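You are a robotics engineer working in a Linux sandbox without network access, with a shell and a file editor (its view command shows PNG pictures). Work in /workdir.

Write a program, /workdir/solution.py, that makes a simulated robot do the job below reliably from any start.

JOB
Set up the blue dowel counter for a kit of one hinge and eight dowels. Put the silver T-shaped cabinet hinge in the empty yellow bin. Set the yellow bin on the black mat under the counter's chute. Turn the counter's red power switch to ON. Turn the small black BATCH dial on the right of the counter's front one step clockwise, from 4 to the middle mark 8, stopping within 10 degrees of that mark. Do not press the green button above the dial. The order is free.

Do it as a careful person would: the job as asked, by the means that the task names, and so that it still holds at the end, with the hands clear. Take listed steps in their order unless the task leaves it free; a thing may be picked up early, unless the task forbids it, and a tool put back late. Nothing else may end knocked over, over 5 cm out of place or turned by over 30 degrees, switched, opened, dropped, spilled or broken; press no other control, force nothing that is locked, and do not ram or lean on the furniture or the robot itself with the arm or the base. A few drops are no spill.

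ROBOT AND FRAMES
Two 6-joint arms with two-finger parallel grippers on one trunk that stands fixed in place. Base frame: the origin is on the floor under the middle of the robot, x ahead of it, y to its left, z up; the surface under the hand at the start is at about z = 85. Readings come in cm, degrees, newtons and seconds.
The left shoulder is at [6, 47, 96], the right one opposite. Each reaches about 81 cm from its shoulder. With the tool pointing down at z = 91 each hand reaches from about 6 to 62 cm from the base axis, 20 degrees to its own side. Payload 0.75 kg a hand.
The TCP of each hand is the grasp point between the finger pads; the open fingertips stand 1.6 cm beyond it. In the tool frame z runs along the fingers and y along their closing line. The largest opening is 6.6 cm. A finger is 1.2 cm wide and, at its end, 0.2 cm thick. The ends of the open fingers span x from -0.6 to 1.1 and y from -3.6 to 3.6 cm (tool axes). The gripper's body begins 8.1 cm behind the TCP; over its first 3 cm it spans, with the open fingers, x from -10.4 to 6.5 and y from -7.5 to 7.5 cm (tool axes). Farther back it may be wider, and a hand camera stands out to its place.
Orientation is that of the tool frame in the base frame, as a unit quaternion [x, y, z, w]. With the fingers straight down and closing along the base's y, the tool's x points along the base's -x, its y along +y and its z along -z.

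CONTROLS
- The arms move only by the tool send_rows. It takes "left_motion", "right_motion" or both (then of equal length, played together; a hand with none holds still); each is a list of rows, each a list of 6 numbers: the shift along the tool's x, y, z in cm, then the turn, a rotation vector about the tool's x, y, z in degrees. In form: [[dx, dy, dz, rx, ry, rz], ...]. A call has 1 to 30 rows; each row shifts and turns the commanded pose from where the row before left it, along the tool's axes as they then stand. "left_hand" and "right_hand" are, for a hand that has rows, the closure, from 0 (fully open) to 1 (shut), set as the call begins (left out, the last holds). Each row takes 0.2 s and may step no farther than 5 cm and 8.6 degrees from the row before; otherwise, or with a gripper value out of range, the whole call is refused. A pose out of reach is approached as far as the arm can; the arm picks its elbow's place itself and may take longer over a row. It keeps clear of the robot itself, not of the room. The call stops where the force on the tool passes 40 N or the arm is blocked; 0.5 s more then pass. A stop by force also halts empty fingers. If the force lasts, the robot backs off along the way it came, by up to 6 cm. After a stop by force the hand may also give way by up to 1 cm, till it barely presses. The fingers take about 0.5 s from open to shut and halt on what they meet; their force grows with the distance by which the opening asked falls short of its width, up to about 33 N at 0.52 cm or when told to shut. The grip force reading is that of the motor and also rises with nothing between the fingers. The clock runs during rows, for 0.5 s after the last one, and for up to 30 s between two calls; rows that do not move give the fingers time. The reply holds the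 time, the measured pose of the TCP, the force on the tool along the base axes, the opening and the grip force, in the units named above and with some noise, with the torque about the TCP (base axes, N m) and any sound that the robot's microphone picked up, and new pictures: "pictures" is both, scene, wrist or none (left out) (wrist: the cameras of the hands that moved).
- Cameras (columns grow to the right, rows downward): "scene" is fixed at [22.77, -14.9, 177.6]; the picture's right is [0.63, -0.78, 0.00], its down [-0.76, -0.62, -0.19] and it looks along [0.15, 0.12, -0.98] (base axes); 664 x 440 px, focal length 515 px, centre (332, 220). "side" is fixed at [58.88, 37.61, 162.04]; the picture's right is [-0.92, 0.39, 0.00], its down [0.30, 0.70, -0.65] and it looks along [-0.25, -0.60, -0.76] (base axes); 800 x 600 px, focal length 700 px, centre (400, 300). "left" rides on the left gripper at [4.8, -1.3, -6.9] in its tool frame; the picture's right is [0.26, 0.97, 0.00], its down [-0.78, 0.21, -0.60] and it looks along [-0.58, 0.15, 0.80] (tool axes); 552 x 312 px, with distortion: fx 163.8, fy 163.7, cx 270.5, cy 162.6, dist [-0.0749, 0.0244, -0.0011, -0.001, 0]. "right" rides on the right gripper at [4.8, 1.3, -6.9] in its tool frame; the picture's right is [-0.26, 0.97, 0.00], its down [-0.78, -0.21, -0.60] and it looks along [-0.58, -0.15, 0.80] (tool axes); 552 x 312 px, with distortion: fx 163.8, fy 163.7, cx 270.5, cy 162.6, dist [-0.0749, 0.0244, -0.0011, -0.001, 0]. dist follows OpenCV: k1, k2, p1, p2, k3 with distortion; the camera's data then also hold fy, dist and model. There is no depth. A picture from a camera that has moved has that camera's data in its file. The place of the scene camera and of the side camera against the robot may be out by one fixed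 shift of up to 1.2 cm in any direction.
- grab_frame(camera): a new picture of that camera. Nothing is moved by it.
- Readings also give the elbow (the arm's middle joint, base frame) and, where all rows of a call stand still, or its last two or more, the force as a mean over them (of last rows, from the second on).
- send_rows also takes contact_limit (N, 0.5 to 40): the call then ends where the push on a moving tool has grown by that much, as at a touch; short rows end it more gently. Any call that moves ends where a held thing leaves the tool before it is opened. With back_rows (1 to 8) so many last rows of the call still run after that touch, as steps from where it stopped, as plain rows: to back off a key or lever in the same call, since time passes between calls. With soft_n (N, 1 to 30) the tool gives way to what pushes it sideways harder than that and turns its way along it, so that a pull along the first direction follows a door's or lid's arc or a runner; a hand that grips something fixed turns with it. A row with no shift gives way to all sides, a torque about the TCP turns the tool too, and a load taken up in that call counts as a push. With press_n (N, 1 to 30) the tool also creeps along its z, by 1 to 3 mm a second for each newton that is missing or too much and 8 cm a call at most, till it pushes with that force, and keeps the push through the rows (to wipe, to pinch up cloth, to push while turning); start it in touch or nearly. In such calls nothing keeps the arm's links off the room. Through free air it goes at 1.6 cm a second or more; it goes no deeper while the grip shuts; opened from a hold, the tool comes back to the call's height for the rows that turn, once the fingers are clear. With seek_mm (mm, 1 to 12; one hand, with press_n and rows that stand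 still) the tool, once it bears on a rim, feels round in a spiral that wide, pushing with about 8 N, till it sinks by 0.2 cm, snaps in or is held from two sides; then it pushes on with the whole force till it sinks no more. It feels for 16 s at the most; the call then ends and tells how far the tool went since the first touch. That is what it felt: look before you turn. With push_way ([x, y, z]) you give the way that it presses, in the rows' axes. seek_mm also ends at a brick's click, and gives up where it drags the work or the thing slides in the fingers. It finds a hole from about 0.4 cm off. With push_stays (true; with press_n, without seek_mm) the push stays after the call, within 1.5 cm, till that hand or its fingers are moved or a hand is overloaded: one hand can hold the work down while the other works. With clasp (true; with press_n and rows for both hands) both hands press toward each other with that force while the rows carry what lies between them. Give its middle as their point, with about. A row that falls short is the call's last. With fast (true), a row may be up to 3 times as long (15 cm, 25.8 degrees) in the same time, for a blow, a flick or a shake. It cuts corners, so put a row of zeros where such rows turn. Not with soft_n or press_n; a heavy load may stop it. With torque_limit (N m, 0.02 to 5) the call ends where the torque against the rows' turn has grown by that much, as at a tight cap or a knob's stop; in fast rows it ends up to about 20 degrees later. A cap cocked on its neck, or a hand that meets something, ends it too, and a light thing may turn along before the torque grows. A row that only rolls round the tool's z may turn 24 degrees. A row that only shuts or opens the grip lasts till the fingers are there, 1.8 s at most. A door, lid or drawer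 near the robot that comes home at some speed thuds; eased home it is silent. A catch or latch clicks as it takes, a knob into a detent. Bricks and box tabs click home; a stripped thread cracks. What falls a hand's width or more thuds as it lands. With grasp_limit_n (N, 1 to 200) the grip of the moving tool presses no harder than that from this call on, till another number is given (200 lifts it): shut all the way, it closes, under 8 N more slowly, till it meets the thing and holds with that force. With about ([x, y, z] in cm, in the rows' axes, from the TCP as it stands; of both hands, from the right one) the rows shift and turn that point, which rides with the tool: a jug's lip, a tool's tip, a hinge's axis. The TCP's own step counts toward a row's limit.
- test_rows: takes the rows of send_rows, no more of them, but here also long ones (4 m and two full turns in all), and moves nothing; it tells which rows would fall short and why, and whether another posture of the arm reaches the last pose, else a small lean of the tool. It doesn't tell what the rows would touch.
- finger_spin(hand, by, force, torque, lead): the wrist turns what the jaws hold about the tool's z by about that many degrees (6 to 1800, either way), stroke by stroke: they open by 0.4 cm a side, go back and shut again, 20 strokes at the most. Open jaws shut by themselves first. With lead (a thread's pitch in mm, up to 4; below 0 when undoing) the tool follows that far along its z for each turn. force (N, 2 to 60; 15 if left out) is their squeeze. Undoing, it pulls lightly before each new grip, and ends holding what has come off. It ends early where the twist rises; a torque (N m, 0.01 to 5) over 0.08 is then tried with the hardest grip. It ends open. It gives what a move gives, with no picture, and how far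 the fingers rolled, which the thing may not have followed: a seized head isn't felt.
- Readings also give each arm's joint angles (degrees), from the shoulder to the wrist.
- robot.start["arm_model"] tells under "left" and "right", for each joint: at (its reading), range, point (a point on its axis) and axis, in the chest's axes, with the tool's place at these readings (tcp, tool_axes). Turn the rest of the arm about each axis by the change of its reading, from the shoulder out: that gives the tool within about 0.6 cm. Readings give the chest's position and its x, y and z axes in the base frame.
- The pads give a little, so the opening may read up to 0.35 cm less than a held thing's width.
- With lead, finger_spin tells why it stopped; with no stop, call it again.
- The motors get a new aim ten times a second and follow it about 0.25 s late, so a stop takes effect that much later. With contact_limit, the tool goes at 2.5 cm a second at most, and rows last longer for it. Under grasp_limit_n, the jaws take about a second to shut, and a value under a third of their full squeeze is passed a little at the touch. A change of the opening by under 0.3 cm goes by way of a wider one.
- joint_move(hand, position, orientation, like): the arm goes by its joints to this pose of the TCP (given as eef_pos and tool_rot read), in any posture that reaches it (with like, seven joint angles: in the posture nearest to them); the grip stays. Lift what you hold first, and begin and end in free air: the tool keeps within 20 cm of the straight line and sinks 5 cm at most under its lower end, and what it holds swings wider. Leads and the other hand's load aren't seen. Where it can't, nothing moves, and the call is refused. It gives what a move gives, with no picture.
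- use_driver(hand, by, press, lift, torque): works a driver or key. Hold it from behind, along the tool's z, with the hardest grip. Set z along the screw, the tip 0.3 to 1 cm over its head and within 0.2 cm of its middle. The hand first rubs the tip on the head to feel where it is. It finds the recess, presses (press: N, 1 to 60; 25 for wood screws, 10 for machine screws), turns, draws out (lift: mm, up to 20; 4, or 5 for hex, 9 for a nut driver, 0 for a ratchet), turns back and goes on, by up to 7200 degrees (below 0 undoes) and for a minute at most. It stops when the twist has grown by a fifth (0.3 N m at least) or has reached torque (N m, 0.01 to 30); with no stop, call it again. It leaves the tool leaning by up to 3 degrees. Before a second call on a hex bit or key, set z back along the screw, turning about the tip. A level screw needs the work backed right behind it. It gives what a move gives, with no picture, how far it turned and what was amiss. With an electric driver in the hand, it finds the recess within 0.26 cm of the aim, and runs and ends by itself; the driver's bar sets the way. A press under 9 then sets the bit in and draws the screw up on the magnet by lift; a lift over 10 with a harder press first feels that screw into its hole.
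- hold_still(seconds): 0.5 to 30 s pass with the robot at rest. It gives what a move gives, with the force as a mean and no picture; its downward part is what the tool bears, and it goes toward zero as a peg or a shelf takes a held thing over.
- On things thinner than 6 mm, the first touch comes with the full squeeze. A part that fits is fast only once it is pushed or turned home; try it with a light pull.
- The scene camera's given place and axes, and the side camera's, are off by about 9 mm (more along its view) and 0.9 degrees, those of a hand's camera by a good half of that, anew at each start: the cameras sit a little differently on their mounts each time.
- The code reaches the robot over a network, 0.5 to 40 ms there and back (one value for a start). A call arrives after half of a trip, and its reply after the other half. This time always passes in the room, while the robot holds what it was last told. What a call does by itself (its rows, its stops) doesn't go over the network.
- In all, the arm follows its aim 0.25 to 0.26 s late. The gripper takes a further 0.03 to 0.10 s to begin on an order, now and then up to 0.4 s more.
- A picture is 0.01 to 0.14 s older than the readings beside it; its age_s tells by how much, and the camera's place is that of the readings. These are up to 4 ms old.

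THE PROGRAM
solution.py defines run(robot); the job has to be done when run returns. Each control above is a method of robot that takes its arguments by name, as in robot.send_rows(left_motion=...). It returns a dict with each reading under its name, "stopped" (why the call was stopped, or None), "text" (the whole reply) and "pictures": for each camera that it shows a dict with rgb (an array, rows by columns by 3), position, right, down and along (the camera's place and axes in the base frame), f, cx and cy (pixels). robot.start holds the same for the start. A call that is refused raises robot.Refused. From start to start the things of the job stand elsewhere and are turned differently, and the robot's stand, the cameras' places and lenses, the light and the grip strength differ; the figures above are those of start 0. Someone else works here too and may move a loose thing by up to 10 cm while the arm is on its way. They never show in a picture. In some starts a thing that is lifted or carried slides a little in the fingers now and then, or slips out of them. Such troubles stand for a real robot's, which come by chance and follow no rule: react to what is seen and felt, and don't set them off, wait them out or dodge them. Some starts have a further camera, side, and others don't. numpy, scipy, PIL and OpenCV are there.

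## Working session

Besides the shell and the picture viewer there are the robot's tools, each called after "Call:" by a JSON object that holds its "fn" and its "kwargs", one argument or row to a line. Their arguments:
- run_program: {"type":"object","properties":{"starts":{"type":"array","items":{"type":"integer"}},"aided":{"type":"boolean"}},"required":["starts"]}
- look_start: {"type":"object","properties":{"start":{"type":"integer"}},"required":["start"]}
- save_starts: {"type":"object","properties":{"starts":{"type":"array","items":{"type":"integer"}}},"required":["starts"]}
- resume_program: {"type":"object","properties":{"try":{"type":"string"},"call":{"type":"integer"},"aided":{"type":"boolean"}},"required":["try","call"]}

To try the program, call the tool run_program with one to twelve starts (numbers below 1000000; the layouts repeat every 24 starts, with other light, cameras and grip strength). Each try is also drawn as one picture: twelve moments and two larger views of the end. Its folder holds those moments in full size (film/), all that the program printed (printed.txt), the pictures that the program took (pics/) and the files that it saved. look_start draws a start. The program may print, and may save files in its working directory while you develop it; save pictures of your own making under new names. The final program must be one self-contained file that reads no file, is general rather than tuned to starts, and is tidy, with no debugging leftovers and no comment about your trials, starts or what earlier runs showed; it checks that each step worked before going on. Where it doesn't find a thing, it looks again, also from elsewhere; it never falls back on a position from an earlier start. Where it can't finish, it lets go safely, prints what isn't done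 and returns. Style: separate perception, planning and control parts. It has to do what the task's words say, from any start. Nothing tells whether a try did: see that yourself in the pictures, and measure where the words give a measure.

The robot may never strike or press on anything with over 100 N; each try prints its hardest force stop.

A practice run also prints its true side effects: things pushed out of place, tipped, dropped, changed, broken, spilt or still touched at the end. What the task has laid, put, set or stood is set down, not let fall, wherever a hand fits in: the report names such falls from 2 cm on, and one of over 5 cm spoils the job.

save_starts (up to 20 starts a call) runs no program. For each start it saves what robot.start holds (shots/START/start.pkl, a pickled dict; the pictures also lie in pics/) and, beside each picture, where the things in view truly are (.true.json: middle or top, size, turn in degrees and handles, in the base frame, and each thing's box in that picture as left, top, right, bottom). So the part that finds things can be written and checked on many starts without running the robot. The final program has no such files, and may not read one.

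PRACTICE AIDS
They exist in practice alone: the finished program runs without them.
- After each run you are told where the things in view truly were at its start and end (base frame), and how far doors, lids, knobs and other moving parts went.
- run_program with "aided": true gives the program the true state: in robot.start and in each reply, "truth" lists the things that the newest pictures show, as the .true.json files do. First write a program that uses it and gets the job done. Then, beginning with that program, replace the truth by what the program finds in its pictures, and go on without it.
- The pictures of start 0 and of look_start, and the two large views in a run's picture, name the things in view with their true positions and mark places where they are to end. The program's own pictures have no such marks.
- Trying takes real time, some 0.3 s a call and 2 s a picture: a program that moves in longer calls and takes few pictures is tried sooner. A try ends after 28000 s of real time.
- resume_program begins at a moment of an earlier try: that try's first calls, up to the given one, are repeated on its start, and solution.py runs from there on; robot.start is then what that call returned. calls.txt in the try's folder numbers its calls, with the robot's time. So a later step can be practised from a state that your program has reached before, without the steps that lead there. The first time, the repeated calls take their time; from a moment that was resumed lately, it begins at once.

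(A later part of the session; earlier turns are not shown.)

```bash
cd /workdir/dev; cat src/50_control.py src/34_things.py
```

```text
# ------------------------------------------------------------------- control

class Setback(Exception):
    """A step went wrong in a way that a new look and a new try may mend."""


class Link:
    """The robot and its newest readings."""

    def __init__(self, robot):
        self.robot, self.readings = robot, robot.start

    def call(self, control, **arguments):
        try:
            return getattr(self.robot, control)(**arguments)
        except self.robot.Refused as refusal:
            raise Setback(f"{control} was refused: {refusal}") from None

    def move(self, control, **arguments):
        self.readings = self.call(control, **arguments)
        return self.readings["stopped"]

    def picture(self, camera):
        return View(self.call("grab_frame", camera=camera)["pictures"][camera])


class Hand(Arm):
    """Drives an arm. Its joints are soft, so each is aimed beyond its goal by its sag and its friction."""

    SAG = np.array([0, 0.22, 0.14, 0.3, 0.3, 0])
    FRICTION = np.array([0.22, 0.5, 0.42, 0.32, 0.2, 0.4])
    FRICTION_PER_LOAD = np.array([0, 0.09, 0, 0, 0, 0])

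    def __init__(self, link, side):
        start = link.readings
        super().__init__(side, Chain(start["arm_model"][side], start["chest position"]), np.eye(4))
        self.link = link
        self.aim = self.read_pose()
        self.mount = inverse(self.aim) @ link.picture(side).given
        self.heading, self.trim, self.friction = np.zeros(6), np.zeros(6), self.FRICTION

    def read(self, name):
        return self.link.readings[f"{self.side}_{name}"]

    def read_pose(self):
        return frame(self.read("eef_pos"), Rotation.from_quat(self.read("tool_rot")).as_rotvec(degrees=True))

    @property
    def q(self):
        return np.array(self.read("joint angles"))[Chain.MOVING]

    @property
    def tool(self):
        return self.calibration.tool(self.q)

    @property
    def gap(self):
        return self.read("finger_gap")

    def led(self, q):
        torque = self.chain.burden(q)
        friction = self.friction + self.FRICTION_PER_LOAD * np.abs(torque)
        return q - self.SAG * torque + friction * self.heading + self.trim

    def head_for(self, q, origin):
        """Note which way each joint moves from the origin; gives the origin for the next step."""
        moves = np.abs(q - origin) > 0.07
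        self.heading = np.where(moves, np.sign(q - origin), self.heading)
        return np.where(moves, q, origin)

    def send(self, aims, **options):
        for index in range(0, len(aims), 30):
            poses = [self.aim] + aims[index:index + 30]
            steps = [inverse(a) @ b for a, b in zip(poses, poses[1:])]
            rows = [[*map(float, step[:3, 3]), *map(float, turn_of(step))] for step in steps]
            self.arrive(poses[-1], self.link.move("send_rows", **{f"{self.side}_motion": rows}, **options))

    def arrive(self, aim, stopped):
        """Keep track of the commanded pose. After a stop it is the one that holds the arm where it is."""
        self.aim = aim
        if stopped:
            self.heading = np.zeros(6)
            self.aim = self.chain.tool(self.led(self.q))
            raise Setback(f"the {self.side} arm stopped: {stopped}")

    def learn_miss(self, goal):
        miss = np.clip(goal - self.q, -1, 1)
        self.trim = np.clip(self.trim + 0.55 * miss, -2.5, 2.5)
        self.friction = np.clip(self.friction + 0.15 * miss * self.heading, 0, 2.5 * self.FRICTION)

    def follow(self, path, free=True):
        """Pass through a row of postures. In free air, what is missed at the end corrects later aims."""
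        origin, aims = self.q, [self.aim]
        for q in path:
            origin = self.head_for(q, origin)
            aims += between(aims[-1], self.chain.tool(self.led(q)), 4.5, 8)
        self.send(aims[1:] + aims[-1:])
        if free:
            self.learn_miss(path[-1])

    def leap(self, q):
        """Go to a nearby posture by the joints, which also takes the wrist through straight."""
        self.head_for(q, self.q)
        aim = self.chain.tool(self.led(q))
        try:
            stopped = self.link.move("joint_move", hand=self.side, position=aim[:3, 3].tolist(),
                                     orientation=Rotation.from_matrix(aim[:3, :3]).as_quat().tolist(),
                                     like=np.insert(q, 2, 0).tolist())
        except Setback:
            self.follow(self.sweep(self.q, q, 3, 6))
        else:
            self.arrive(aim, stopped)
        if np.abs(self.q - q).max() > 12:
            raise Setback(f"the {self.side} arm didn't take the planned posture")

    def swing(self, *postures):
        for posture in postures:
            for q in self.sweep(self.q, posture, 20, 40):
                if abs(q[4]) > 5:
                    self.leap(q)
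        self.learn_miss(postures[-1])

    def travel(self, posture, room):
        self.swing(*plan_travel(self, self.q, posture, room))

    def glide(self, tools, speed=8.0, free=True):
        """Move the tool in straight lines through these poses, at about this many cm a second."""
        path = self.track(through([self.tool] + tools, speed / 5, speed / 1.5), self.q[4])
        if path is None:
            raise Setback(f"the {self.side} arm can't follow the planned way")
        self.follow(path, free)

    def settle(self, tool):
        for _ in range(4):
            distance, angle = separation(self.tool, tool)
            if distance < 0.25 and angle < 1.5:
                return
            self.glide([tool], 4)
        if separation(self.tool, tool)[0] > 0.8:
            raise Setback(f"the {self.side} hand didn't get to its place")

    def posture(self, tool, bend=1):
        q = self.calibration.joints(tool, bend)
        if q is None or self.chain.slack(q) < -3:
            raise Setback(f"the {self.side} arm doesn't reach the planned place")
        return q

    def grip(self, gap):
        self.send([self.aim] * 2, **{f"{self.side}_hand": float(np.clip(1 - gap / FULL_GAP, 0, 1))})

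    def holds(self, cargo):
        return cargo.held_gaps[0] < self.gap < cargo.held_gaps[1] and self.read("grip_force") > 4

    def check_hold(self, cargo):
        if not self.holds(cargo):
            raise Setback(f"{cargo.name} isn't in the fingers")

    def hover(self, cargo, tool):
        near = backed_off(tool, cargo.stand_off - 2.5)
        self.glide([backed_off(tool, cargo.stand_off), near], 5)
        self.settle(near)

    def touch_down(self, tool, depth):
        """Feel for the ground a little below a pose, then take the push off. Gives how far over the pose that is."""
        self.glide([tool, shifted(tool, (0, 0, -depth))], 2, free=False)
        height = self.tool[2, 3] - tool[2, 3]
        self.glide([shifted(tool, (0, 0, height + 0.1))], 2, free=False)
        return height

    def pick(self, cargo, tool):
        self.glide([backed_off(tool, 0.6)], 3)
        if self.touch_down(tool, cargo.sink) > 0.9:
            raise Setback(f"the fingers don't get down beside {cargo.name}")
        self.grip(0)
        self.check_hold(cargo)

    def carry(self, plan, poses):
        tools = [pose @ plan.grasp.hold for pose in poses]
        self.glide(tools, 6)
        self.settle(tools[-1])
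        self.check_hold(plan.cargo)

    def lower(self, plan, pose):
        """Bring a held thing gently down until it bears on the ground."""
        tool = pose @ plan.grasp.hold
        self.glide([shifted(tool, (0, 0, 1))], 4, free=False)
        self.touch_down(tool, 0.3)

    def put_back(self, plan):
        way = through(plan.route[1:], 1.0, 5)[::-1] + [plan.route[1]]
        here = np.argmin([separation(pose @ plan.grasp.hold, self.tool)[0] for pose in way])
        self.carry(plan, way[here:])
        self.lower(plan, plan.route[0])

    def let_go(self, gap, distance, room):
        gap = max(gap, self.gap)
        self.grip(gap)
        self.glide([plan_retreat(self, self.q, gap, distance, room)], 5)

    def twist(self, grip_at, start, end):
        """Take a knob's blade at one angle and turn it to another. Tells whether the fingers felt it get there."""
        self.grip(KNOB_OPEN_GAP)
        try:
            for distance, speed in ((2.5, 4), (0, 3)):
                self.glide([grip_at(start, distance)], speed)
                self.settle(grip_at(start, distance))
            self.grip(0)
            self.glide([grip_at(end)], 6, free=False)
            return KNOB_HELD_GAPS[0] < self.gap < KNOB_HELD_GAPS[1] and separation(self.tool, grip_at(end))[1] < 5
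        finally:
            self.grip(KNOB_OPEN_GAP)
            self.glide([backed_off(self.tool, 5)], 4)

    def parts(self):
        """Blocks around the arm, for what it hides from the other cameras."""
        shoulder, elbow, wrist = self.calibration.skeleton(self.q)
        hand = place(hand_boxes(self.side) + finger_boxes(self.gap), self.tool)
        return blind(hand, 1.0) + [limb_box(shoulder, elbow, 5), limb_box(elbow, wrist, 5)]

    def find_mount(self):
        """Learn how the hand camera sits, from the open fingers before several backgrounds."""
        self.grip(FULL_GAP)
        views = []
        for waist, pitch in ((-20, 70), (-20, 31), (10, 60)):
            self.swing(np.r_[waist, PARKED[1:4], pitch, 0])
            views.append(self.link.picture(self.side))
        fit = fit_mount(views, self.mount, self.gap)
        if fit.support > 0.4:
            self.mount = fit.pose

    def look(self, screens=()):
        """A view from the hand camera. Where it shows the counter well, the arm's calibration learns from it."""
        view = self.link.picture(self.side)

        def seat():
            view.pose = self.tool @ self.mount
            view.screens = blind(place(finger_boxes(self.gap), self.tool), 0.1)

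        seat()
        view.screens += list(screens)
        fit = register(view, (1.5, 1.5, 1.5, 4, 4, 4), 3 if self.calibration.ready else 14)
        if fit.support > 0.6 and fit.count >= 25:
            doubt = 9 * fit.covariance + np.diag([0.08] * 3 + [0.25] * 3) ** 2
            self.calibration.learn(self.q, self.mount, view.pose, doubt)
        seat()
        return view


CELL = 0.2
GRID = np.stack(np.meshgrid(np.arange(-34, 26, CELL), np.arange(-36, 60, CELL), indexing="ij"), -1)


def grid_points(height, stride=1):
    places = GRID[stride // 2::stride, stride // 2::stride]
    heights = np.broadcast_to(height, GRID.shape[:2])[stride // 2::stride, stride // 2::stride]
    return np.dstack([places, heights])


def spread_out(coarse):
    return cv2.resize(coarse.astype(np.float32), GRID.shape[1::-1], interpolation=cv2.INTER_LINEAR)


def top_view(views, evidence, heights, screens):
    """Map of the bench, from -1 to 1, of where the views show a thing at all of these heights; 0 where unseen."""
    total, weights = np.zeros(GRID.shape[:2], np.float32), np.zeros(GRID.shape[:2], np.float32)
    for view in views:
        image = evidence(view)
        value = np.min([sample(image, view.project(grid_points(h))) for h in heights], 0)
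        coarse = [grid_points(h, 4) for h in heights]
        seen = np.all([view.sees(c.reshape(-1, 3), screens + view.screens) for c in coarse], 0)
        detail = np.clip(view.focal[0] / norm(coarse[0] - view.eye) / 4, 1, 3) ** 2
        weight = spread_out(seen.reshape(detail.shape) * detail)
        total += weight * value
        weights += weight
    return total / np.maximum(weights, 1)


def match_shape(chart, shape, rim, yaws, bias):
    """Where a footprint best fits a map: filled, with an empty rim around it. Gives its pose and a score up to 1.

    What is seen to speak against a pose counts more than what speaks for it.
    """
    half = int((max(np.abs(box.bounds[:2]).max() for box in shape) * 1.4 + rim) / CELL)
    ticks = np.arange(-half, half + 1) * CELL
    patch = np.stack(np.meshgrid(ticks, ticks, [0.7], indexing="ij"), -1)[:, :, 0]
    present, absent = np.minimum(chart, 1.8 * chart), np.minimum(-chart, -1.4 * chart)

    def mean_over(values, area):
        return cv2.filter2D(values, -1, (area / area.sum()).astype(np.float32), borderType=cv2.BORDER_CONSTANT)

    def best_at(yaw):
        distance = np.min([box.distance(patch @ about_z(yaw)) for box in shape], 0)
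        filled = np.clip(0.5 - distance / CELL, 0, 1)
        around = np.clip(0.5 + (rim - distance) / CELL, 0, 1) - filled
        score = (mean_over(present, filled) + mean_over(absent, around)) / 2 + bias
        cell = np.unravel_index(score.argmax(), score.shape)
        return float(score[cell]), yaw, cell

    _, rough, _ = max(map(best_at, yaws))
    score, yaw, cell = max(map(best_at, rough + np.arange(-4.5, 5, 1.5)))
    return frame((*GRID[cell], 0), (0, 0, yaw)), score


def plain_warmth(view):
    """The picture's warmth less its colour cast, which the bench and the mat tell."""
    points = grid_points(0.0, 10).reshape(-1, 3)
    tones = cast(view.eye, view.rays(points)[0], STATION + view.screens)[1]
    pixels = view.project(points)
    excess = (sample(view.warmth, pixels) - tones)[view.shows(pixels) & np.isin(tones, (GREY, WOOD))]
    excess = excess[np.abs(excess) < 0.13]
    return view.warmth - (np.median(excess) if len(excess) > 15 else 0)


def yellowness(view):
    red, green, _ = cv2.split(view.rgb)
    warm = np.clip((plain_warmth(view) - (WOOD + YELLOW) / 2) / 0.08, -1, 1)
    return np.where((green > 0.5 * red) & (green < 1.1 * red), warm, -1)


def fit_bin(views, guess, doubt):
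    images = [view.rgb[..., 0] - 1.7 * view.rgb[..., 2] for view in views]

    def sights(pose):
        return [(view, image, *outline(view, place(BIN, pose), STATION + view.screens))
                for view, image in zip(views, images)]

    return fit_outline(sights, guess, guess, doubt, (12, 9, 6, 4, 2), 6)


def bin_cover(views, pose):
    """By how many square cm the pictures are more yellow than not where they should show the bin at this pose."""
    ticks = np.arange(-13, 13, 0.3)
    points = apply(pose @ frame(turn=(0, 0, 23)), list(itertools.product(ticks, ticks, [2.5])))
    cover = 0.0
    for view in views:
        rays, _ = view.rays(points)
        distance, tones = cast(view.eye, rays, place(BIN, pose))
        surface = view.eye + rays[tones == YELLOW] * distance[tones == YELLOW, None]
        surface = surface[view.sees(surface, COUNTER + view.screens)]
        cover += 0.3 ** 2 * sample(yellowness(view), view.project(surface)).sum()
    return cover


def find_bin(views, last):
    """The pose of the bin where it stands on the bench or the mat, or None. Where it was last is tried as well."""
    chart = top_view(views, yellowness, [1.0, 3.5], STATION)
    pose, score = match_shape(chart, [BIN_BULK], 1.5, range(0, 180, 6), 0)
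    guesses = [(1.0, at_rest(pose) @ frame(turn=(0, 0, yaw))) for yaw in (0, 90, 180, 270) if score > 0.3]
    if last is not None:
        guesses.append((1.01, at_rest(last)))
    fits = [(favour, fit_bin(views, guess, (1.5, 1.5, 0, 0, 0, 6))) for favour, guess in guesses]
    cover, pose = max(((favour * bin_cover(views, fit.pose), fit.pose) for favour, fit in fits
                       if fit.count > 25 and fit.support > 0.3), key=first, default=(0, None))
    return pose if cover > 50 else None


def metal_evidence(view):
    """Bare metal is less warm than wood and lighter than the mat."""
    warmth, mat = plain_warmth(view), MAT.skin(1.0)
    pixels = view.project(mat[view.sees(mat, STATION + view.screens)])
    greys = sample(view.grey, pixels)[sample(warmth, pixels) < WOOD / 2]
    dark = np.percentile(greys, 40) if len(greys) > 60 else 0.35 * np.median(view.grey)
    light = np.log((cv2.GaussianBlur(view.grey, (0, 0), 0.6) + 5) / (dark + 5))
    return np.clip(np.minimum((light - 0.27) / 0.12, (0.12 - warmth) / 0.04), -1, 1)


def find_hinge(views, bin_pose, last):
    """The hinge's pose on the mat, on the bench or in the bin, or None. Where it was last, a part of it will do."""
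    flat = grid_points(0.4)
    away = norm(GRID - (MAT.bounds[:2].mean(1) if last is None else last[:2, 3]))
    bias = 0.08 * (away < 1.5) * (last is not None) - 0.015 * np.clip(away - 20, 0, 12)
    bias -= 0.1 * np.maximum(BENCH.distance(flat) - 3, 0)
    screens = blind(COUNTER, 0.4)
    chart = top_view(views, metal_evidence, [np.clip(2.3 - 0.2 * MAT.distance(flat), 1.1, 1.9)],
                     screens + ([] if bin_pose is None else [BIN_BULK.blind(0.3).placed(bin_pose)]))
    if bin_pose is not None:
        within = BIN_BULK.placed(bin_pose).distance(grid_points(bin_pose[2, 3] + 2.5)) < -0.3
        chart[within] = top_view(views, lambda view: -yellowness(view), [bin_pose[2, 3] + BIN_FLOOR + 1.1],
                                 screens + place(BIN_SIDES, bin_pose))[within]
    pose, score = match_shape(chart, HINGE, 1.0, range(0, 360, 8), bias)
    return at_rest(pose, HINGE_MIDDLE, bin_pose) if score > 0.45 else None


def find_clutter(views, known):
    """Map of the distance to whatever else lies on the bench."""
    def bare(view):
        return np.clip((plain_warmth(view) - WOOD / 2) / 0.04, -1, 1)

    chart = top_view(views, bare, [0.5], blind(COUNTER + [MAT] + known, 1.0))
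    taken = ndimage.binary_opening((chart < -0.3) & (GRID[..., 0] > BENCH.bounds[0, 0]), iterations=2)
    return ndimage.distance_transform_edt(~taken) * CELL if taken.any() else np.full(taken.shape, 99.0)


def read_knob(view, knob):
    """The angle of the white pointer on a knob's front, or None if it doesn't stand out."""
    angles = np.arange(-100, 100.1, 0.5)

    def line(offset, first, last):
        return np.linspace((-KNOB_DEPTH, offset, first), (-KNOB_DEPTH, offset, last), 8)

    lines = np.array([line(0, 0.8, 1.4), line(-0.29, 0.7, 1.4), line(0.29, 0.7, 1.4), line(0, -1.3, 0.4)])
    points = np.array([apply(frame((0, knob.y, KNOB_HEIGHT), (angle, 0, 0)), lines) for angle in angles])
    pointer, left, right, blade = sample(view.rgb[..., 1], view.project(points)).mean(-1).T
    ridge = ndimage.gaussian_filter1d(pointer - (left + right) / 2, 4)
    best = (ridge - np.abs(left - right) / 2).argmax()
    best = np.where(np.abs(angles - angles[best]) <= 5, ridge, -np.inf).argmax()
    plain = pointer[best] > 1.25 * max(left[best], right[best], blade[best]) + 5
    return angles[best] if plain and view.shows(view.project(points[best])).all() else None
```

```bash
cd /workdir/dev; cat src/10_geometry.py src/20_shapes.py src/30_view.py
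```

```text
"""Set up the dowel counter: hinge in the bin, bin on the mat, power ON, batch 8.

Lengths are in cm, angles in degrees and poses are 4 x 4 matrices. Unless said
otherwise they are in the counter's frame: the origin lies on the bench under
the middle of the counter's front, x points into the counter and z up.
"""
import itertools
from collections import Counter, namedtuple
from functools import cached_property, partial

import cv2
import numpy as np
from scipy import ndimage
from scipy.spatial.transform import Rotation


# ------------------------------------------------------------------ geometry

def frame(position=(0, 0, 0), turn=(0, 0, 0)):
    """Pose from a position and a rotation vector."""
    pose = np.eye(4)
    pose[:3, :3] = cv2.Rodrigues(np.radians(np.array(turn, float)))[0]
    pose[:3, 3] = position
    return pose


def turn_of(pose):
    return np.degrees(cv2.Rodrigues(np.ascontiguousarray(pose[:3, :3]))[0].ravel())


def yaw_of(pose):
    return np.degrees(np.arctan2(pose[1, 0], pose[0, 0]))


def inverse(pose):
    return np.linalg.inv(pose)


def apply(pose, points):
    return np.asarray(points, float) @ pose[:3, :3].T + pose[:3, 3]


def shifted(pose, shift):
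    return frame(shift) @ pose


def wrapped(angle, period=360.0):
    return (angle + period / 2) % period - period / 2


def norm(vectors):
    return np.linalg.norm(vectors, axis=-1)


def first(option):
    return option[0]


def separation(a, b):
    """Distance and angle between two poses."""
    return norm(a[:3, 3] - b[:3, 3]), norm(turn_of(inverse(a) @ b))


def between(a, b, step, swing):
    """Evenly spaced poses after a, up to and with b."""
    distance, angle = separation(a, b)
    count = max(1, int(np.ceil(max(distance / step, angle / swing))))
    shift, turn = b[:3, 3] - a[:3, 3], turn_of(inverse(a) @ b)
    return [shifted(a @ frame(turn=turn * k / count), shift * k / count) for k in range(1, count + 1)]


class Box:
    """A block with bounds in its own frame. Its tone is how warm it looks; NaN if that is unknown."""

    def __init__(self, x, y, z, tone=np.nan, pose=None):
        self.bounds = np.array([x, y, z], float)
        self.tone = tone
        self.pose = np.eye(4) if pose is None else pose

    @cached_property
    def extent(self):
        """The least and the greatest coordinates of its corners."""
        corners = apply(self.pose, list(itertools.product(*self.bounds)))
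        return np.array([corners.min(0), corners.max(0)])

    def placed(self, pose):
        return Box(*self.bounds, self.tone, pose @ self.pose)

    def blind(self, margin):
        """A grown copy that only hides what lies behind it."""
        return Box(*(self.bounds + [-margin, margin]), np.nan, self.pose)

    def local(self, points):
        return (points - self.pose[:3, 3]) @ self.pose[:3, :3]

    def distance(self, points):
        """Signed distance of points from the surface."""
        beyond = np.abs(self.local(points) - self.bounds.mean(1)) - np.ptp(self.bounds, axis=1) / 2
        return norm(np.maximum(beyond, 0)) + np.minimum(beyond.max(-1), 0)

    def hit(self, origin, rays):
        """How far rays travel before they enter the block; infinite where they miss it."""
        slope = 1 / (rays @ self.pose[:3, :3] + 1e-12)
        low, high = (self.bounds.T - self.local(origin))[:, None] * slope
        enter, leave = np.minimum(low, high).max(-1), np.maximum(low, high).min(-1)
        return np.where((enter <= leave) & (enter > 0), enter, np.inf)

    def edges(self, spacing):
        """Points along the twelve edges, and the edges' directions there."""
        points, directions = [], []
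        for axis in range(3):
            ticks = list(self.bounds)
            count = max(1, int(np.ptp(ticks[axis]) / spacing))
            ticks[axis] = np.linspace(*ticks[axis], 2 * count + 1)[1::2]
            points += itertools.product(*ticks)
            directions += [self.pose[:3, axis]] * 4 * count
        return apply(self.pose, points), np.array(directions)

    def skin(self, spacing):
        """Points that cover the surface."""
        ticks = [np.linspace(low, high, int(np.ceil((high - low) / spacing)) + 1) for low, high in self.bounds]
        points = np.array(list(itertools.product(*ticks)))
        return apply(self.pose, points[(points[..., None] == self.bounds).any((1, 2))])


def place(boxes, pose):
    return [box.placed(pose) for box in boxes]


def blind(boxes, margin):
    return [box.blind(margin) for box in boxes]


def cast(origin, rays, boxes):
    """Distance to the first block that each ray meets, and that block's tone."""
    hits = np.array([box.hit(origin, rays) for box in boxes])
    distance, tones = hits.min(0), np.array([box.tone for box in boxes])
    return distance, np.where(np.isfinite(distance), tones[hits.argmin(0)], np.nan)


# -------------------------------------------------------------------- shapes

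BLUE, GREY, WOOD, YELLOW = -0.28, 0.0, 0.21, 0.56

BENCH_HEIGHT = 85.0
BENCH = Box((-23, 60), (-150, 150), (-5, 0), WOOD)
BODY = Box((0.05, 36), (-17, 17), (0, 26), BLUE)
HOPPER = Box((-1, 36), (-17, 17), (26, 52))
MAT = Box((-22, 0), (-9, 9), (0, 0.8), GREY)
CHUTE = Box((-12, 0.1), (-3, 3), (13, 16), GREY)
DISPLAY = Box((-0.05, 0.1), (-7.45, 7.45), (19.85, 24.3), GREY)
PANELS = [Box((0, 0.1), (y - 4.05, y + 4.05), (9.95, 18.05), GREY) for y in (11.5, -11.5)]
KNOB_SPACES = [Box((-3, 0), (y - 1.7, y + 1.7), (12.3, 15.7)) for y in (11.5, -11.5)]
BUTTON = Box((-1.8, 0), (-15.5, -10.5), (19, 24.5))
LANDMARKS = [MAT, CHUTE, DISPLAY] + PANELS
BACKDROP = [BENCH, BODY, HOPPER, BUTTON] + KNOB_SPACES
STATION = LANDMARKS + BACKDROP
COUNTER = [BODY, HOPPER, CHUTE, BUTTON] + KNOB_SPACES

# The bin's frame lies under its middle, with x toward its low wall.
BIN_PLACE = frame((-11.2, 0, MAT.bounds[2, 1]))
BIN_FLOOR = 0.4
BIN_BULK = Box((-8, 8), (-7, 7), (0, 5), YELLOW)
BIN_SIDES = [Box((-8, 8), (6.8, 7), (0, 5), YELLOW), Box((-8, 8), (-7, -6.8), (0, 5), YELLOW),
             Box((-8, -7.8), (-7, 7), (0, 5), YELLOW), Box((7.8, 8), (-7, 7), (0, 5), YELLOW)]
BIN_LOW_WALL = Box((7.8, 8), (-7, 7), (0, 2.75), YELLOW)
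BIN_LABEL = Box((8, 8.05), (-5, 5), (-0.1, 2.3))
BIN = BIN_SIDES[:3] + [BIN_LOW_WALL, BIN_LABEL, Box((-8, 8), (-7, 7), (0, BIN_FLOOR), YELLOW)]

# The hinge's frame lies under the middle of its arm, with x toward the cup and its cross plate.
HINGE = [Box((-3.3, 3.6), (-0.85, 0.85), (0, 1.5)), Box((3.6, 4.8), (-1.3, 1.3), (0, 1.5)),
         Box((4.8, 7.1), (-3.1, 3.1), (0, 1.5))]
HINGE_MIDDLE = np.array([2.2, 0, 0])

# A knob's angle is that of its pointer, clockwise from straight up; rest is its first mark.
Knob = namedtuple("Knob", "name y rest wanted tolerance")
SWITCH = Knob("the power switch", 11.5, -45.0, 45.0, 7.0)
DIAL = Knob("the batch dial", -11.5, -60.0, 0.0, 5.5)
KNOB_HEIGHT, KNOB_DEPTH = 14.0, 2.75
KNOB_OPEN_GAP, KNOB_HELD_GAPS = 3.0, (0.7, 1.4)

# The middle of the fingertips in the tool frame, and the widest opening.
TIPS = np.array([0.3, 0, 1.6])
FULL_GAP = 6.6


def finger_boxes(gap):
    """The tapering fingers in the tool frame."""
    tiers = [(0.8, 0.6, -1.1, 0), (1.3, 1.1, -2.5, -1.1), (2, 1.7, -4.4, -2.5), (3.1, 2.4, -9.7, -4.4)]
    return [Box((-half, half), sorted((side * gap / 2, side * (gap / 2 + thick))), (back, front), pose=frame(TIPS))
            for side in (-1, 1) for half, thick, back, front in tiers]


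def hand_boxes(side):
    """Rail, motor, bracket and camera of a gripper, in the tool frame."""
    camera = (-2.6, 0) if side == "left" else (0, 2.6)
    return [Box((-2.7, 3.2), (-7.5, 7.5), (-10.8, -8)), Box((-3, 3), (-3, 3), (-22, -10.8)),
            Box((-11.5, -5.2), (-2.7, 2.7), (-13.5, -9.5)), Box((-5.2, -3), (-1.5, 1.5), (-14, -11.5)),
            Box((3.2, 6.7), camera, (-9, -6.6))]


def limb_box(start, end, radius):
    """A block around an arm's link."""
    length = norm(end - start)
    turn = Rotation.align_vectors([(end - start) / length], [(0, 0, 1)])[0].as_rotvec(degrees=True)
    return Box((-radius, radius), (-radius, radius), (-radius, length + radius), pose=frame(start, turn))


def level_under(point, bin_pose=None):
    """Height of what a thing stands on at this place: the bench, the mat or the floor of the bin."""
    if bin_pose is not None and inside(bin_pose, point):
        return bin_pose[2, 3] + BIN_FLOOR
    return MAT.bounds[2, 1] if MAT.distance(np.array([point[0], point[1], 0.4])) < 0 else 0.0


def at_rest(pose, middle=(0, 0, 0), bin_pose=None):
    """The pose of a thing that lies flat on whatever is under its middle."""
    return frame((*pose[:2, 3], level_under(apply(pose, middle), bin_pose)), (0, 0, yaw_of(pose)))


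def inside(bin_pose, point):
    return BIN_BULK.distance(apply(inverse(bin_pose), [point[0], point[1], bin_pose[2, 3] + 2.5])) < 0


def stands_in_place(bin_pose):
    corners = apply(bin_pose, list(itertools.product(*BIN_BULK.bounds[:2], [0])))
    return MAT.distance(corners).max() < 0.5 and separation(bin_pose, BIN_PLACE)[0] < 1.8


def holds_hinge(bin_pose, hinge):
    return all(inside(bin_pose, apply(hinge, HINGE_MIDDLE + (reach, 0, 0))) for reach in (-3.5, 3.5))


# ---------------------------------------------------------------- perception

Fit = namedtuple("Fit", "pose support count covariance")


class View:
    """A picture, its camera's given and corrected pose, and the parts of the robot that screened it."""

    def __init__(self, picture):
        self.rgb = np.asarray(picture["rgb"], np.float32)
        axes = np.column_stack([picture["right"], picture["down"], picture["along"]])
        self.given = frame(picture["position"], turn_of(axes))
        self.pose = self.given
        self.focal = np.array([picture["f"], picture.get("fy", picture["f"])])
        self.centre = np.array([picture["cx"], picture["cy"]]) - 0.5
        self.lens = np.zeros(5) if picture.get("dist") is None else np.array(picture["dist"], float)
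        self.size = np.array(self.rgb.shape[1::-1])
        red, _, blue = cv2.split(cv2.GaussianBlur(self.rgb, (0, 0), 0.7))
        self.warmth = (red - blue) / (red + blue + 20)
        self.grey = self.rgb.mean(-1)
        self.screens = []

    @property
    def eye(self):
        return self.pose[:3, 3]

    def project(self, points):
        """Pixels of points; far outside the picture for those that are behind the camera."""
        local = (np.asarray(points, float) - self.eye) @ self.pose[:3, :3]
        x, y = np.moveaxis(np.clip(local[..., :2] / np.maximum(local[..., 2:], 1e-6), -5, 5), -1, 0)
        k1, k2, p1, p2, k3 = self.lens
        r2 = x * x + y * y
        gain = 1 + r2 * (k1 + r2 * (k2 + r2 * k3))
        bent = [x * gain + 2 * p1 * x * y + p2 * (r2 + 2 * x * x), y * gain + p1 * (r2 + 2 * y * y) + 2 * p2 * x * y]
        return np.stack(bent, -1) * self.focal + self.centre

    def shows(self, pixels, border=2):
        return ((pixels >= border) & (pixels <= self.size - 1 - border)).all(-1)

    def rays(self, points):
        """Unit vectors from the camera to points, and the points' distances."""
        distance = norm(points - self.eye)
        return (points - self.eye) / distance[..., None], distance

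    def sees(self, points, boxes):
        """Which points are in the picture and not behind any of the blocks."""
        rays, distance = self.rays(points)
        return self.shows(self.project(points)) & (cast(self.eye, rays, boxes)[0] > distance - 0.15)


def sample(image, pixels):
    return ndimage.map_coordinates(image, [pixels[..., 1], pixels[..., 0]], order=1, mode="nearest")


def outline(view, boxes, others, spacing=0.5):
    """Visible points of the blocks' edges where the tone changes.

    Their directions along the edges are such that the warmer side lies on the right in the picture.
    """
    points, along = map(np.concatenate, zip(*[box.edges(spacing) for box in boxes]))
    world = boxes + others
    rays, _ = view.rays(points)
    across = np.cross(rays, along)
    slant = norm(across)
    across *= 0.02 / (slant[:, None] + 1e-9)
    right, left = (cast(view.eye, view.rays(points + side * across)[0], world)[1] for side in (1, -1))
    keep = view.sees(points, world) & (slant > 0.2) & (np.abs(np.nan_to_num(right - left)) > 0.1)
    return points[keep], along[keep] * np.sign(right - left)[keep, None]


def nearest_edges(view, image, points, along, reach, contrast):
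    """Search across an outline for the place where the image rises; gives pixels, normals, offsets, found."""
    pixels = view.project(points)
    tangent = view.project(points + 0.02 * along) - pixels
    normals = tangent[:, ::-1] * [-1, 1] / (norm(tangent)[:, None] + 1e-12)
    steps = np.arange(-reach - 1.5, reach + 1.6, 0.5)
    profile = sample(image, pixels[:, None] + normals[:, None] * steps[:, None])
    slope = 2 * ndimage.gaussian_filter1d(profile, 1.6, axis=1, order=1, mode="nearest")
    before, here, after = slope[:, :-2], slope[:, 1:-1], slope[:, 2:]
    peak = (here >= before) & (here > after) & (here > contrast)
    merit = peak * np.minimum(here, 4 * contrast) / (1 + (steps[1:-1] / reach) ** 2)
    best = np.arange(len(points)), merit.argmax(1)
    bend = np.minimum(before[best] + after[best] - 2 * here[best], -1e-6)
    offsets = steps[1:-1][best[1]] + np.clip(0.25 * (before[best] - after[best]) / bend, -0.5, 0.5)
    return pixels, normals, offsets, peak[best] & view.shows(pixels)


def fit_outline(sights, guess, start, doubt, reaches, contrast=4.0):
    """Move a body till its outlines lie on the edges of the pictures.

    sights(pose) lists (view, image, points, along) for the body at that pose. The fit sets out from start; doubt
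    tells how far the body may be from guess, along and about each of its own axes.
    """
    doubt = np.maximum(np.array(doubt, float), 1e-3)
    pose = start
    for reach in reaches:
        shifts, slopes, count = [np.zeros(0)], [np.zeros((0, 6))], 0
        for view, image, points, along in sights(pose):
            pixels, normals, offsets, found = nearest_edges(view, image, points, along, reach, contrast)
            local = apply(inverse(pose), points)
            nudged = [view.project(apply(pose @ frame(d[:3], d[3:]), local)) for d in 0.01 * np.eye(6)]
            slopes.append((100 * ((np.array(nudged) - pixels) * normals).sum(-1)).T[found])
            shifts.append(offsets[found])
            count += len(points)
        shifts, slopes = np.concatenate(shifts), np.concatenate(slopes)
        drift = inverse(guess) @ pose
        drift, step = np.r_[drift[:3, 3], turn_of(drift)], np.zeros(6)
        for scale in np.geomspace(reach, max(0.5, reach / 6), 6):
            weight = 0.5 / (1 + ((shifts - slopes @ step) / scale) ** 2) ** 2
            stiffness = (slopes.T * weight) @ slopes + np.diag(doubt ** -2)
            step = np.linalg.solve(stiffness, (slopes.T * weight) @ shifts - drift / doubt ** 2)
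        pose = pose @ frame(step[:3], step[3:])
    agree = int((np.abs(shifts - slopes @ step) < 1.3).sum())
    return Fit(pose, agree / max(count, 1), agree, np.linalg.inv(stiffness))
```

```bash
cd /workdir/dev; cat stress.py; cat devlog.py; cat g2.py; cat t6.py; cat vw.py; cat h1.py
```

```text
def _stress(robot):
    job = Job(robot); job.find_station(); job.look_round()
    for hand in job.hands: job.calibrate(hand)
    rng = np.random.default_rng(int(np.sum(robot.start['pictures']['scene']['rgb'], dtype=np.int64)) % 9999)
    for n in range(4):
        try:
            job.park(); job.look_round(); old = job.layout.hinge
            picks = rank_picks(job.hands, HingeCargo, HingeCargo.grasps + HingeCargo.makeshifts, job.layout)
            for _ in range(60):
                goal = frame((rng.uniform(-10, -4), rng.uniform(-6, 5), .8), (0, 0, rng.uniform(0, 360)))
                if apply(goal, HingeCargo.skin)[:, 0].max() > -1: continue
                plan = plan_transfer(picks, HingeCargo, [(0, goal)], job.layout, 26)
                if plan.route: break
            _p(' HIDE', _pl(plan))
            job.park(but=plan.arm); plan = job.approach(plan)
            if plan.cost < np.inf: job.transfer(plan)
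            job.watch.layout = job.layout._replace(hinge=old)
        except Setback as s: print('hide', s)
        for _ in range(4):
            try:
                job.park(); job.look_round()
                if job.layout.hinge[0, 3] < -13 and HingeCargo in job.watch.seen or job.hinge_is_stowed(): break
                _p(' FETCH'); job.move(HingeCargo)
            except Setback as s: print('fetch', s)
    job.park()
_run = _stress
# ---- development logging
import pickle as _pk, time as _tm, traceback as _tb
np.set_printoptions(suppress=True, linewidth=200)
_L = []; _S = dict(C=None, truth={}, n=0, f=None)
def _p(*a):
    if _S['f'] is None: _S['f'] = open('dev.txt', 'w')
    print(*a, file=_S['f'], flush=True)
def _wrap(owner, name, after):
    fn = owner[name] if isinstance(owner, dict) else getattr(owner, name)
    def w(*a, **k):
        t0 = _tm.process_time(); r = fn(*a, **k); _S['dt'] = _tm.process_time() - t0
        after(r, *a, **k); return r
    if isinstance(owner, dict): owner[name] = w
    else: setattr(owner, name, w)
def _truth(r):
    for t in r.get('truth') or []:
        _S['truth'][t['name']] = t
        if t['name'] == 'dowel counter mat': _S['C'] = frame([t['top'][0] + 11, t['top'][1], 85])
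def _tp(n, dy):
    t = _S['truth'].get(n)
    return '-' if t is None or _S['C'] is None else f"{apply(inverse(_S['C']), t['centre']).round(1)} {wrapped(t['yaw'] + dy):.0f}"
def _ps(p): return 'None' if p is None else f"{p[:3,3].round(2)} {yaw_of(p):.0f}"
def _call(r, link, control, **k):
    _truth(r)
    if r.get('stopped') or any(w in r['text'] for w in ('sound', 'click', 'thud')): _p('   !!', control, r.get('stopped'), [l for l in r['text'].splitlines() if not l.startswith(('left', 'right', 'chest', 'truth'))][:6])
_wrap(Link, 'call', _call)
def _pic(v, link, cam):
    v.name = cam; v.n = len(_L); v.readings = {k: x for k, x in link.readings.items() if k not in ('pictures', 'text', 'truth')}; v.truth = dict(_S['truth']); _L.append(v)
_wrap(Link, 'picture', _pic)
def _fol(r, h, path, *a, **k):
    want = h.calibration.tool(path[-1]); t = h.tool
    _p(f"   t{h.link.readings['t']:.0f} {h.side[0]} follow {len(path)} at {t[:3,3].round(1)} err {(t-want)[:3,3].round(2)} {separation(t,want)[1]:.1f} dq {(path[-1]-h.q).round(1)} F {h.read('force')} trim {h.trim.round(1)}")
_wrap(Hand, 'follow', _fol)
_wrap(Hand, 'swing', lambda r, h, *q: _p(f"   t{h.link.readings['t']:.0f} {h.side[0]} swing {len(q)} to {h.q.round(0)} at {h.tool[:3,3].round(1)} dq {(q[-1]-h.q).round(1)}"))
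_wrap(Hand, 'grip', lambda r, h, g, *a, **k: _p(f"   {h.side[0]} grip {g} gap {h.gap} f {h.read('grip_force')} F {h.read('force')}"))
_wrap(globals(), 'register', lambda f, v, *a: _S.update(reg=f, regpose=v.pose))
_learn = Calibration.learn
def _l(c, q, m, cam, cov):
    d = separation(c.tool(q), cam @ inverse(m)); ok = _learn(c, q, m, cam, cov)
    _S['learn'] = f"surprise {d[0]:.2f} {d[1]:.1f} ok {ok} left {np.round(separation(c.tool(q), cam @ inverse(m)),2)}"; return ok
Calibration.learn = _l
_wrap(Hand, 'look', lambda v, h, *a: _p(f"  look #{v.n} {h.side[0]} sup {_S['reg'].support:.2f} n {_S['reg'].count} {_S.pop('learn','')} st {h.calibration.state[:10].round(1)}"))
_wrap(globals(), 'fit_mount', lambda f, v, m, g: _p(f"  mount sup {f.support:.2f} d {(f.pose-m)[:3,3].round(2)}"))
_wrap(globals(), 'find_counter', lambda b, v, *a: _p(f"  counter #{v.n} {v.name} {_ps(b)} sup {_S['reg'].support:.2f} n {_S['reg'].count}"))
_wrap(globals(), 'find_bin', lambda b, vs, *a: _p(f"  bin {[v.n for v in vs]} {_ps(b)} true {_tp('counting bin', -90)} {_S['dt']:.1f}s"))
_wrap(globals(), 'match_shape', lambda r, *a: _S.update(match=r))
_wrap(globals(), 'find_hinge', lambda r, vs, *a: _p(f"  hinge {_ps(r)} sc {_S['match'][1]:.2f} true {_tp('cup hinge', 180)} {_S['dt']:.1f}s"))
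_wrap(globals(), 'read_knob', lambda a, v, k: _p(f"  knob #{v.n} {k.name} {a}"))
def _pl(p): return 'NONE' if p.cost == np.inf else f"{p.cargo.name} {p.arm.side} cost {p.cost:.1f} at {apply(p.grasp.hold,TIPS)[:2].round(1)} gap {p.grasp.gap:.1f} z {p.grasp.tool[:3,2].round(2)} y {p.grasp.tool[:3,1].round(2)} goal {_ps(p.route[-1])}"
_wrap(globals(), 'plan_move', lambda p, arms, c, *a, **k: _p(f" plan {c.name}:", _pl(p), f"{_S['dt']:.1f}s"))
_wrap(globals(), 'adapt', lambda p, *a: _p(f"  adapt", _pl(p)))
_wrap(globals(), 'plan_turn', lambda p, arms, k, *a: _p(f" plan {k.name}", p.arm and (p.arm.side, round(float(p.cost), 1), p.bend, np.array(p.lean))))
_wrap(Hand, 'touch_down', lambda r, *a: _p(f'  touch {r:.2f}'))
_wrap(Hand, 'hover', lambda r, *a: _p(f'  hover'))
_wrap(Hand, 'twist', lambda r, *a: _p("  twist felt", r))
_wrap(Setback, '__init__', lambda r, s, *a: _p(' SETBACK', *a))
_run = run
def run(robot):
    _truth(robot.start)
    try: _run(robot)
    except Exception: _p(_tb.format_exc()); raise
    finally:
        _pk.dump([dict(name=v.name, rgb=v.rgb.astype(np.uint8), pose=v.pose, given=v.given, focal=v.focal, centre=v.centre, lens=v.lens, readings=v.readings, truth=v.truth,
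                       screens=[(b.bounds, b.pose) for b in v.screens]) for v in _L], open('views.pkl', 'wb'))
        _p('cpu', _tm.process_time(), 'cams', list(robot.start['pictures']))
from g1 import *
def travel_clear(p,L):
    arm=p.arm; room=L.room(); q=arm.calibration.joints(backed_off(p.grasp.tool,p.cargo.stand_off),1); a=PARKED; m=9
    for e in (drawn_back(arm,q),q):
        for b in plan_travel(arm,a,e,room):
            for x in arm.sweep(a,b,1.5,5):
                t=arm.calibration.tool(x); m=min(m,arm.body_clearance(x,t,room),room.clearance(arm.finger_points(t,p.grasp.gap),GROUND))
            a=b
    return m
def seq(i,arms,b,h,whole=False):
    L=Layout(b,h); o=f'{i} {h[:2,3].round(1)} {yaw_of(h):.0f}' if not whole else f'{i} {b[:2,3].round(1)} {yaw_of(b):.0f}'; t0=time.time(); worst=0
    for k in range(6):
        c=HingeCargo if not L.stowed else BinCargo if whole and not stands_in_place(L.bin) else None
        if c is None: break
        p=plan_move(arms,c,L); o+=' | '+desc(p,L); worst=max(worst,p.cost)
        if p.arm is None: break
        m=travel_clear(p,L)
        if m<1.2: o+=f' TRAVEL {m:.1f}'; worst=99
        L=L.after(p)
    return worst,o+f' {time.time()-t0:.0f}s'
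if __name__=='__main__':
    C=[c for c in cases(120) if c[3][0,3]>-10.6]
    for c in C[int(sys.argv[1])::2]:
        w,o=seq(*c); print(o if w>12 else 'easy',flush=True)
from t4 import *
def setup(i):
    s,T=load(i); m=T['dowel counter mat']['top']; C=frame([m[0]+11,m[1],85]); B=inverse(C)
    arms=[Arm(h,Chain(s['arm_model'][h],s['chest position']),B) for h in('left','right')]
    tb=T['counting bin']; th=T['cup hinge']
    b=B@frame(tb['centre'][:2]+[85],(0,0,tb['yaw']-90)); h=B@frame(th['centre'][:2]+[85.8],(0,0,th['yaw']+180))
    return arms,b,h
def desc(p,L):
    if p.arm is None: return 'NONE'
    room=L.room(p.cargo)
    t=p.grasp.tool; q=p.arm.calibration.joints(t,1); e=p.route[-1]@p.grasp.hold; qe=p.arm.calibration.joints(e,1)
    cl=min(p.arm.body_clearance(p.arm.calibration.joints(x@p.grasp.hold,1),x@p.grasp.hold,room) for x in through(p.route,1,4))
    return f"{p.cargo.name[4]} {p.arm.side[0]} c{p.cost:.1f} g{p.grasp.cost:.1f}{'W' if abs(apply(p.grasp.hold,TIPS)[0]-5.9)<.1 else ''}{'S%.0f'%((p.grasp.gap-3.8)*22) if p.grasp.gap>4.4 else ''} t{np.degrees(np.arccos(-t[2,2])):.0f} r{np.degrees(np.arcsin(t[2,1])):.0f} clr {p.arm.body_clearance(q,t,room):.1f}/{cl:.1f}/{p.arm.body_clearance(qe,e,room):.1f} el {q[2]:.0f}/{qe[2]:.0f} to {p.route[-1][:2,3].round(0)}"
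if __name__=='__main__':
  for i in range(int(sys.argv[1]),24,2):
    arms,b,h=setup(i); L=Layout(b,h); o=f'{i}'; t0=time.time()
    for k in range(7):
        c=HingeCargo if not L.stowed else BinCargo if not stands_in_place(L.bin) else None
        if c is None: break
        p=plan_move(arms,c,L); o+=' | '+desc(p,L)
        if p.arm is None: break
        L=L.after(p)
    print(o,f'{time.time()-t0:.0f}s',[len(plan_viewpoints(a,(-9,0,4),L.room())) for a in arms],flush=True)
from t5 import *
np.set_printoptions(suppress=True,linewidth=200)
def views(run):
    out=[]
    for n,d in enumerate(pickle.load(open((glob.glob(f'/workdir/runs/{run}/views.pkl')+glob.glob(f'/workdir/dev/sv/{run}/views.pkl'))[0],'rb'))):
        g=d['given']; v=View(dict(rgb=d['rgb'],position=g[:3,3],right=g[:3,0],down=g[:3,1],along=g[:3,2],f=d['focal'][0],fy=d['focal'][1],cx=d['centre'][0]+.5,cy=d['centre'][1]+.5,dist=d['lens']))
        v.pose=d['pose']; v.name=d['name']; v.n=n; v.readings=d['readings']; v.truth=d['truth']; v.screens=[Box(*b,pose=p) for b,p in d['screens']]; out.append(v)
    return out
def tp(v,name):
    m=v.truth['dowel counter mat']['top']; t=v.truth[name]; c=np.array(t['centre'])-[m[0]+11,m[1],85]
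    return frame(c-[0,0,2.5],(0,0,t['yaw']-90)) if 'bin' in name else frame(c-[0,0,.7],(0,0,t['yaw']+180))
def show(v,sets=(),size=(552,312)):
    im=np.ascontiguousarray(v.rgb.astype(np.uint8))
    for b,c in sets: draw(v,b,im,c)
    im=cv2.resize(im,size); cv2.putText(im,f'{v.n} {v.name}',(4,16),0,.55,(255,0,255),2); return im
if __name__=='__main__':
    ims=[]
    for a in sys.argv[1:]:
        if not a.isdigit(): V=views(a)
        else: ims.append(show(V[int(a)]))
    mont(ims,3,'m0.jpg')
from vw import *
ms0=match_shape; G={}
def match_shape(chart,*a):
    r=ms0(chart,*a); G['chart']=chart.copy(); G['r']=r; return r
find_hinge.__globals__['match_shape']=match_shape
def panel(run,ns,last=None):
    V=views(run); vs=[V[n] for n in ns]; b=find_bin(vs,tp(vs[-1],'counting bin')); th=tp(vs[-1],'cup hinge')
    h=find_hinge(vs,b,last if last is None else tp(V[last],'cup hinge'))
    ims=[]
    for v in vs:
        if v.name in('left','right'): ims.append(show(v,[(place(HINGE,th),(0,255,0))][:0],(480,272)))
        else:
            px=v.project(grid_points(1.5)).astype(np.float32)
            im=cv2.remap(v.rgb.astype(np.uint8),px[...,0],px[...,1],cv2.INTER_CUBIC)
            ims.append(cv2.resize(im[40:190,90:355][::-1,::-1].copy(),(480,272)))
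    c=np.dstack([((G['chart']+1)*127).astype(np.uint8)]*3)
    for p,col in((G['r'][0],(255,0,0)),(th,(0,255,0))):
        for bx in place(HINGE,p):
            ij=((bx.edges(0.3)[0][:,:2]-GRID[0,0])/CELL+.5).astype(int); c[ij[:,0],ij[:,1]]=col
    c=cv2.resize(c[40:190,90:355][::-1,::-1].copy(),(480,272)); cv2.putText(c,f"{run} {G['r'][1]:.2f}",(4,16),0,.55,(255,0,255),2)
    while len(ims)<2: ims.insert(0,np.zeros_like(c))
    return ims+[c]
if __name__=='__main__':
    mont(panel('008_start66',[15,16],13)+panel('008_start54',[3])+panel('008_start58',[18,19],18)+panel('008_start58',[20,21],18),3,'m0.jpg')
```

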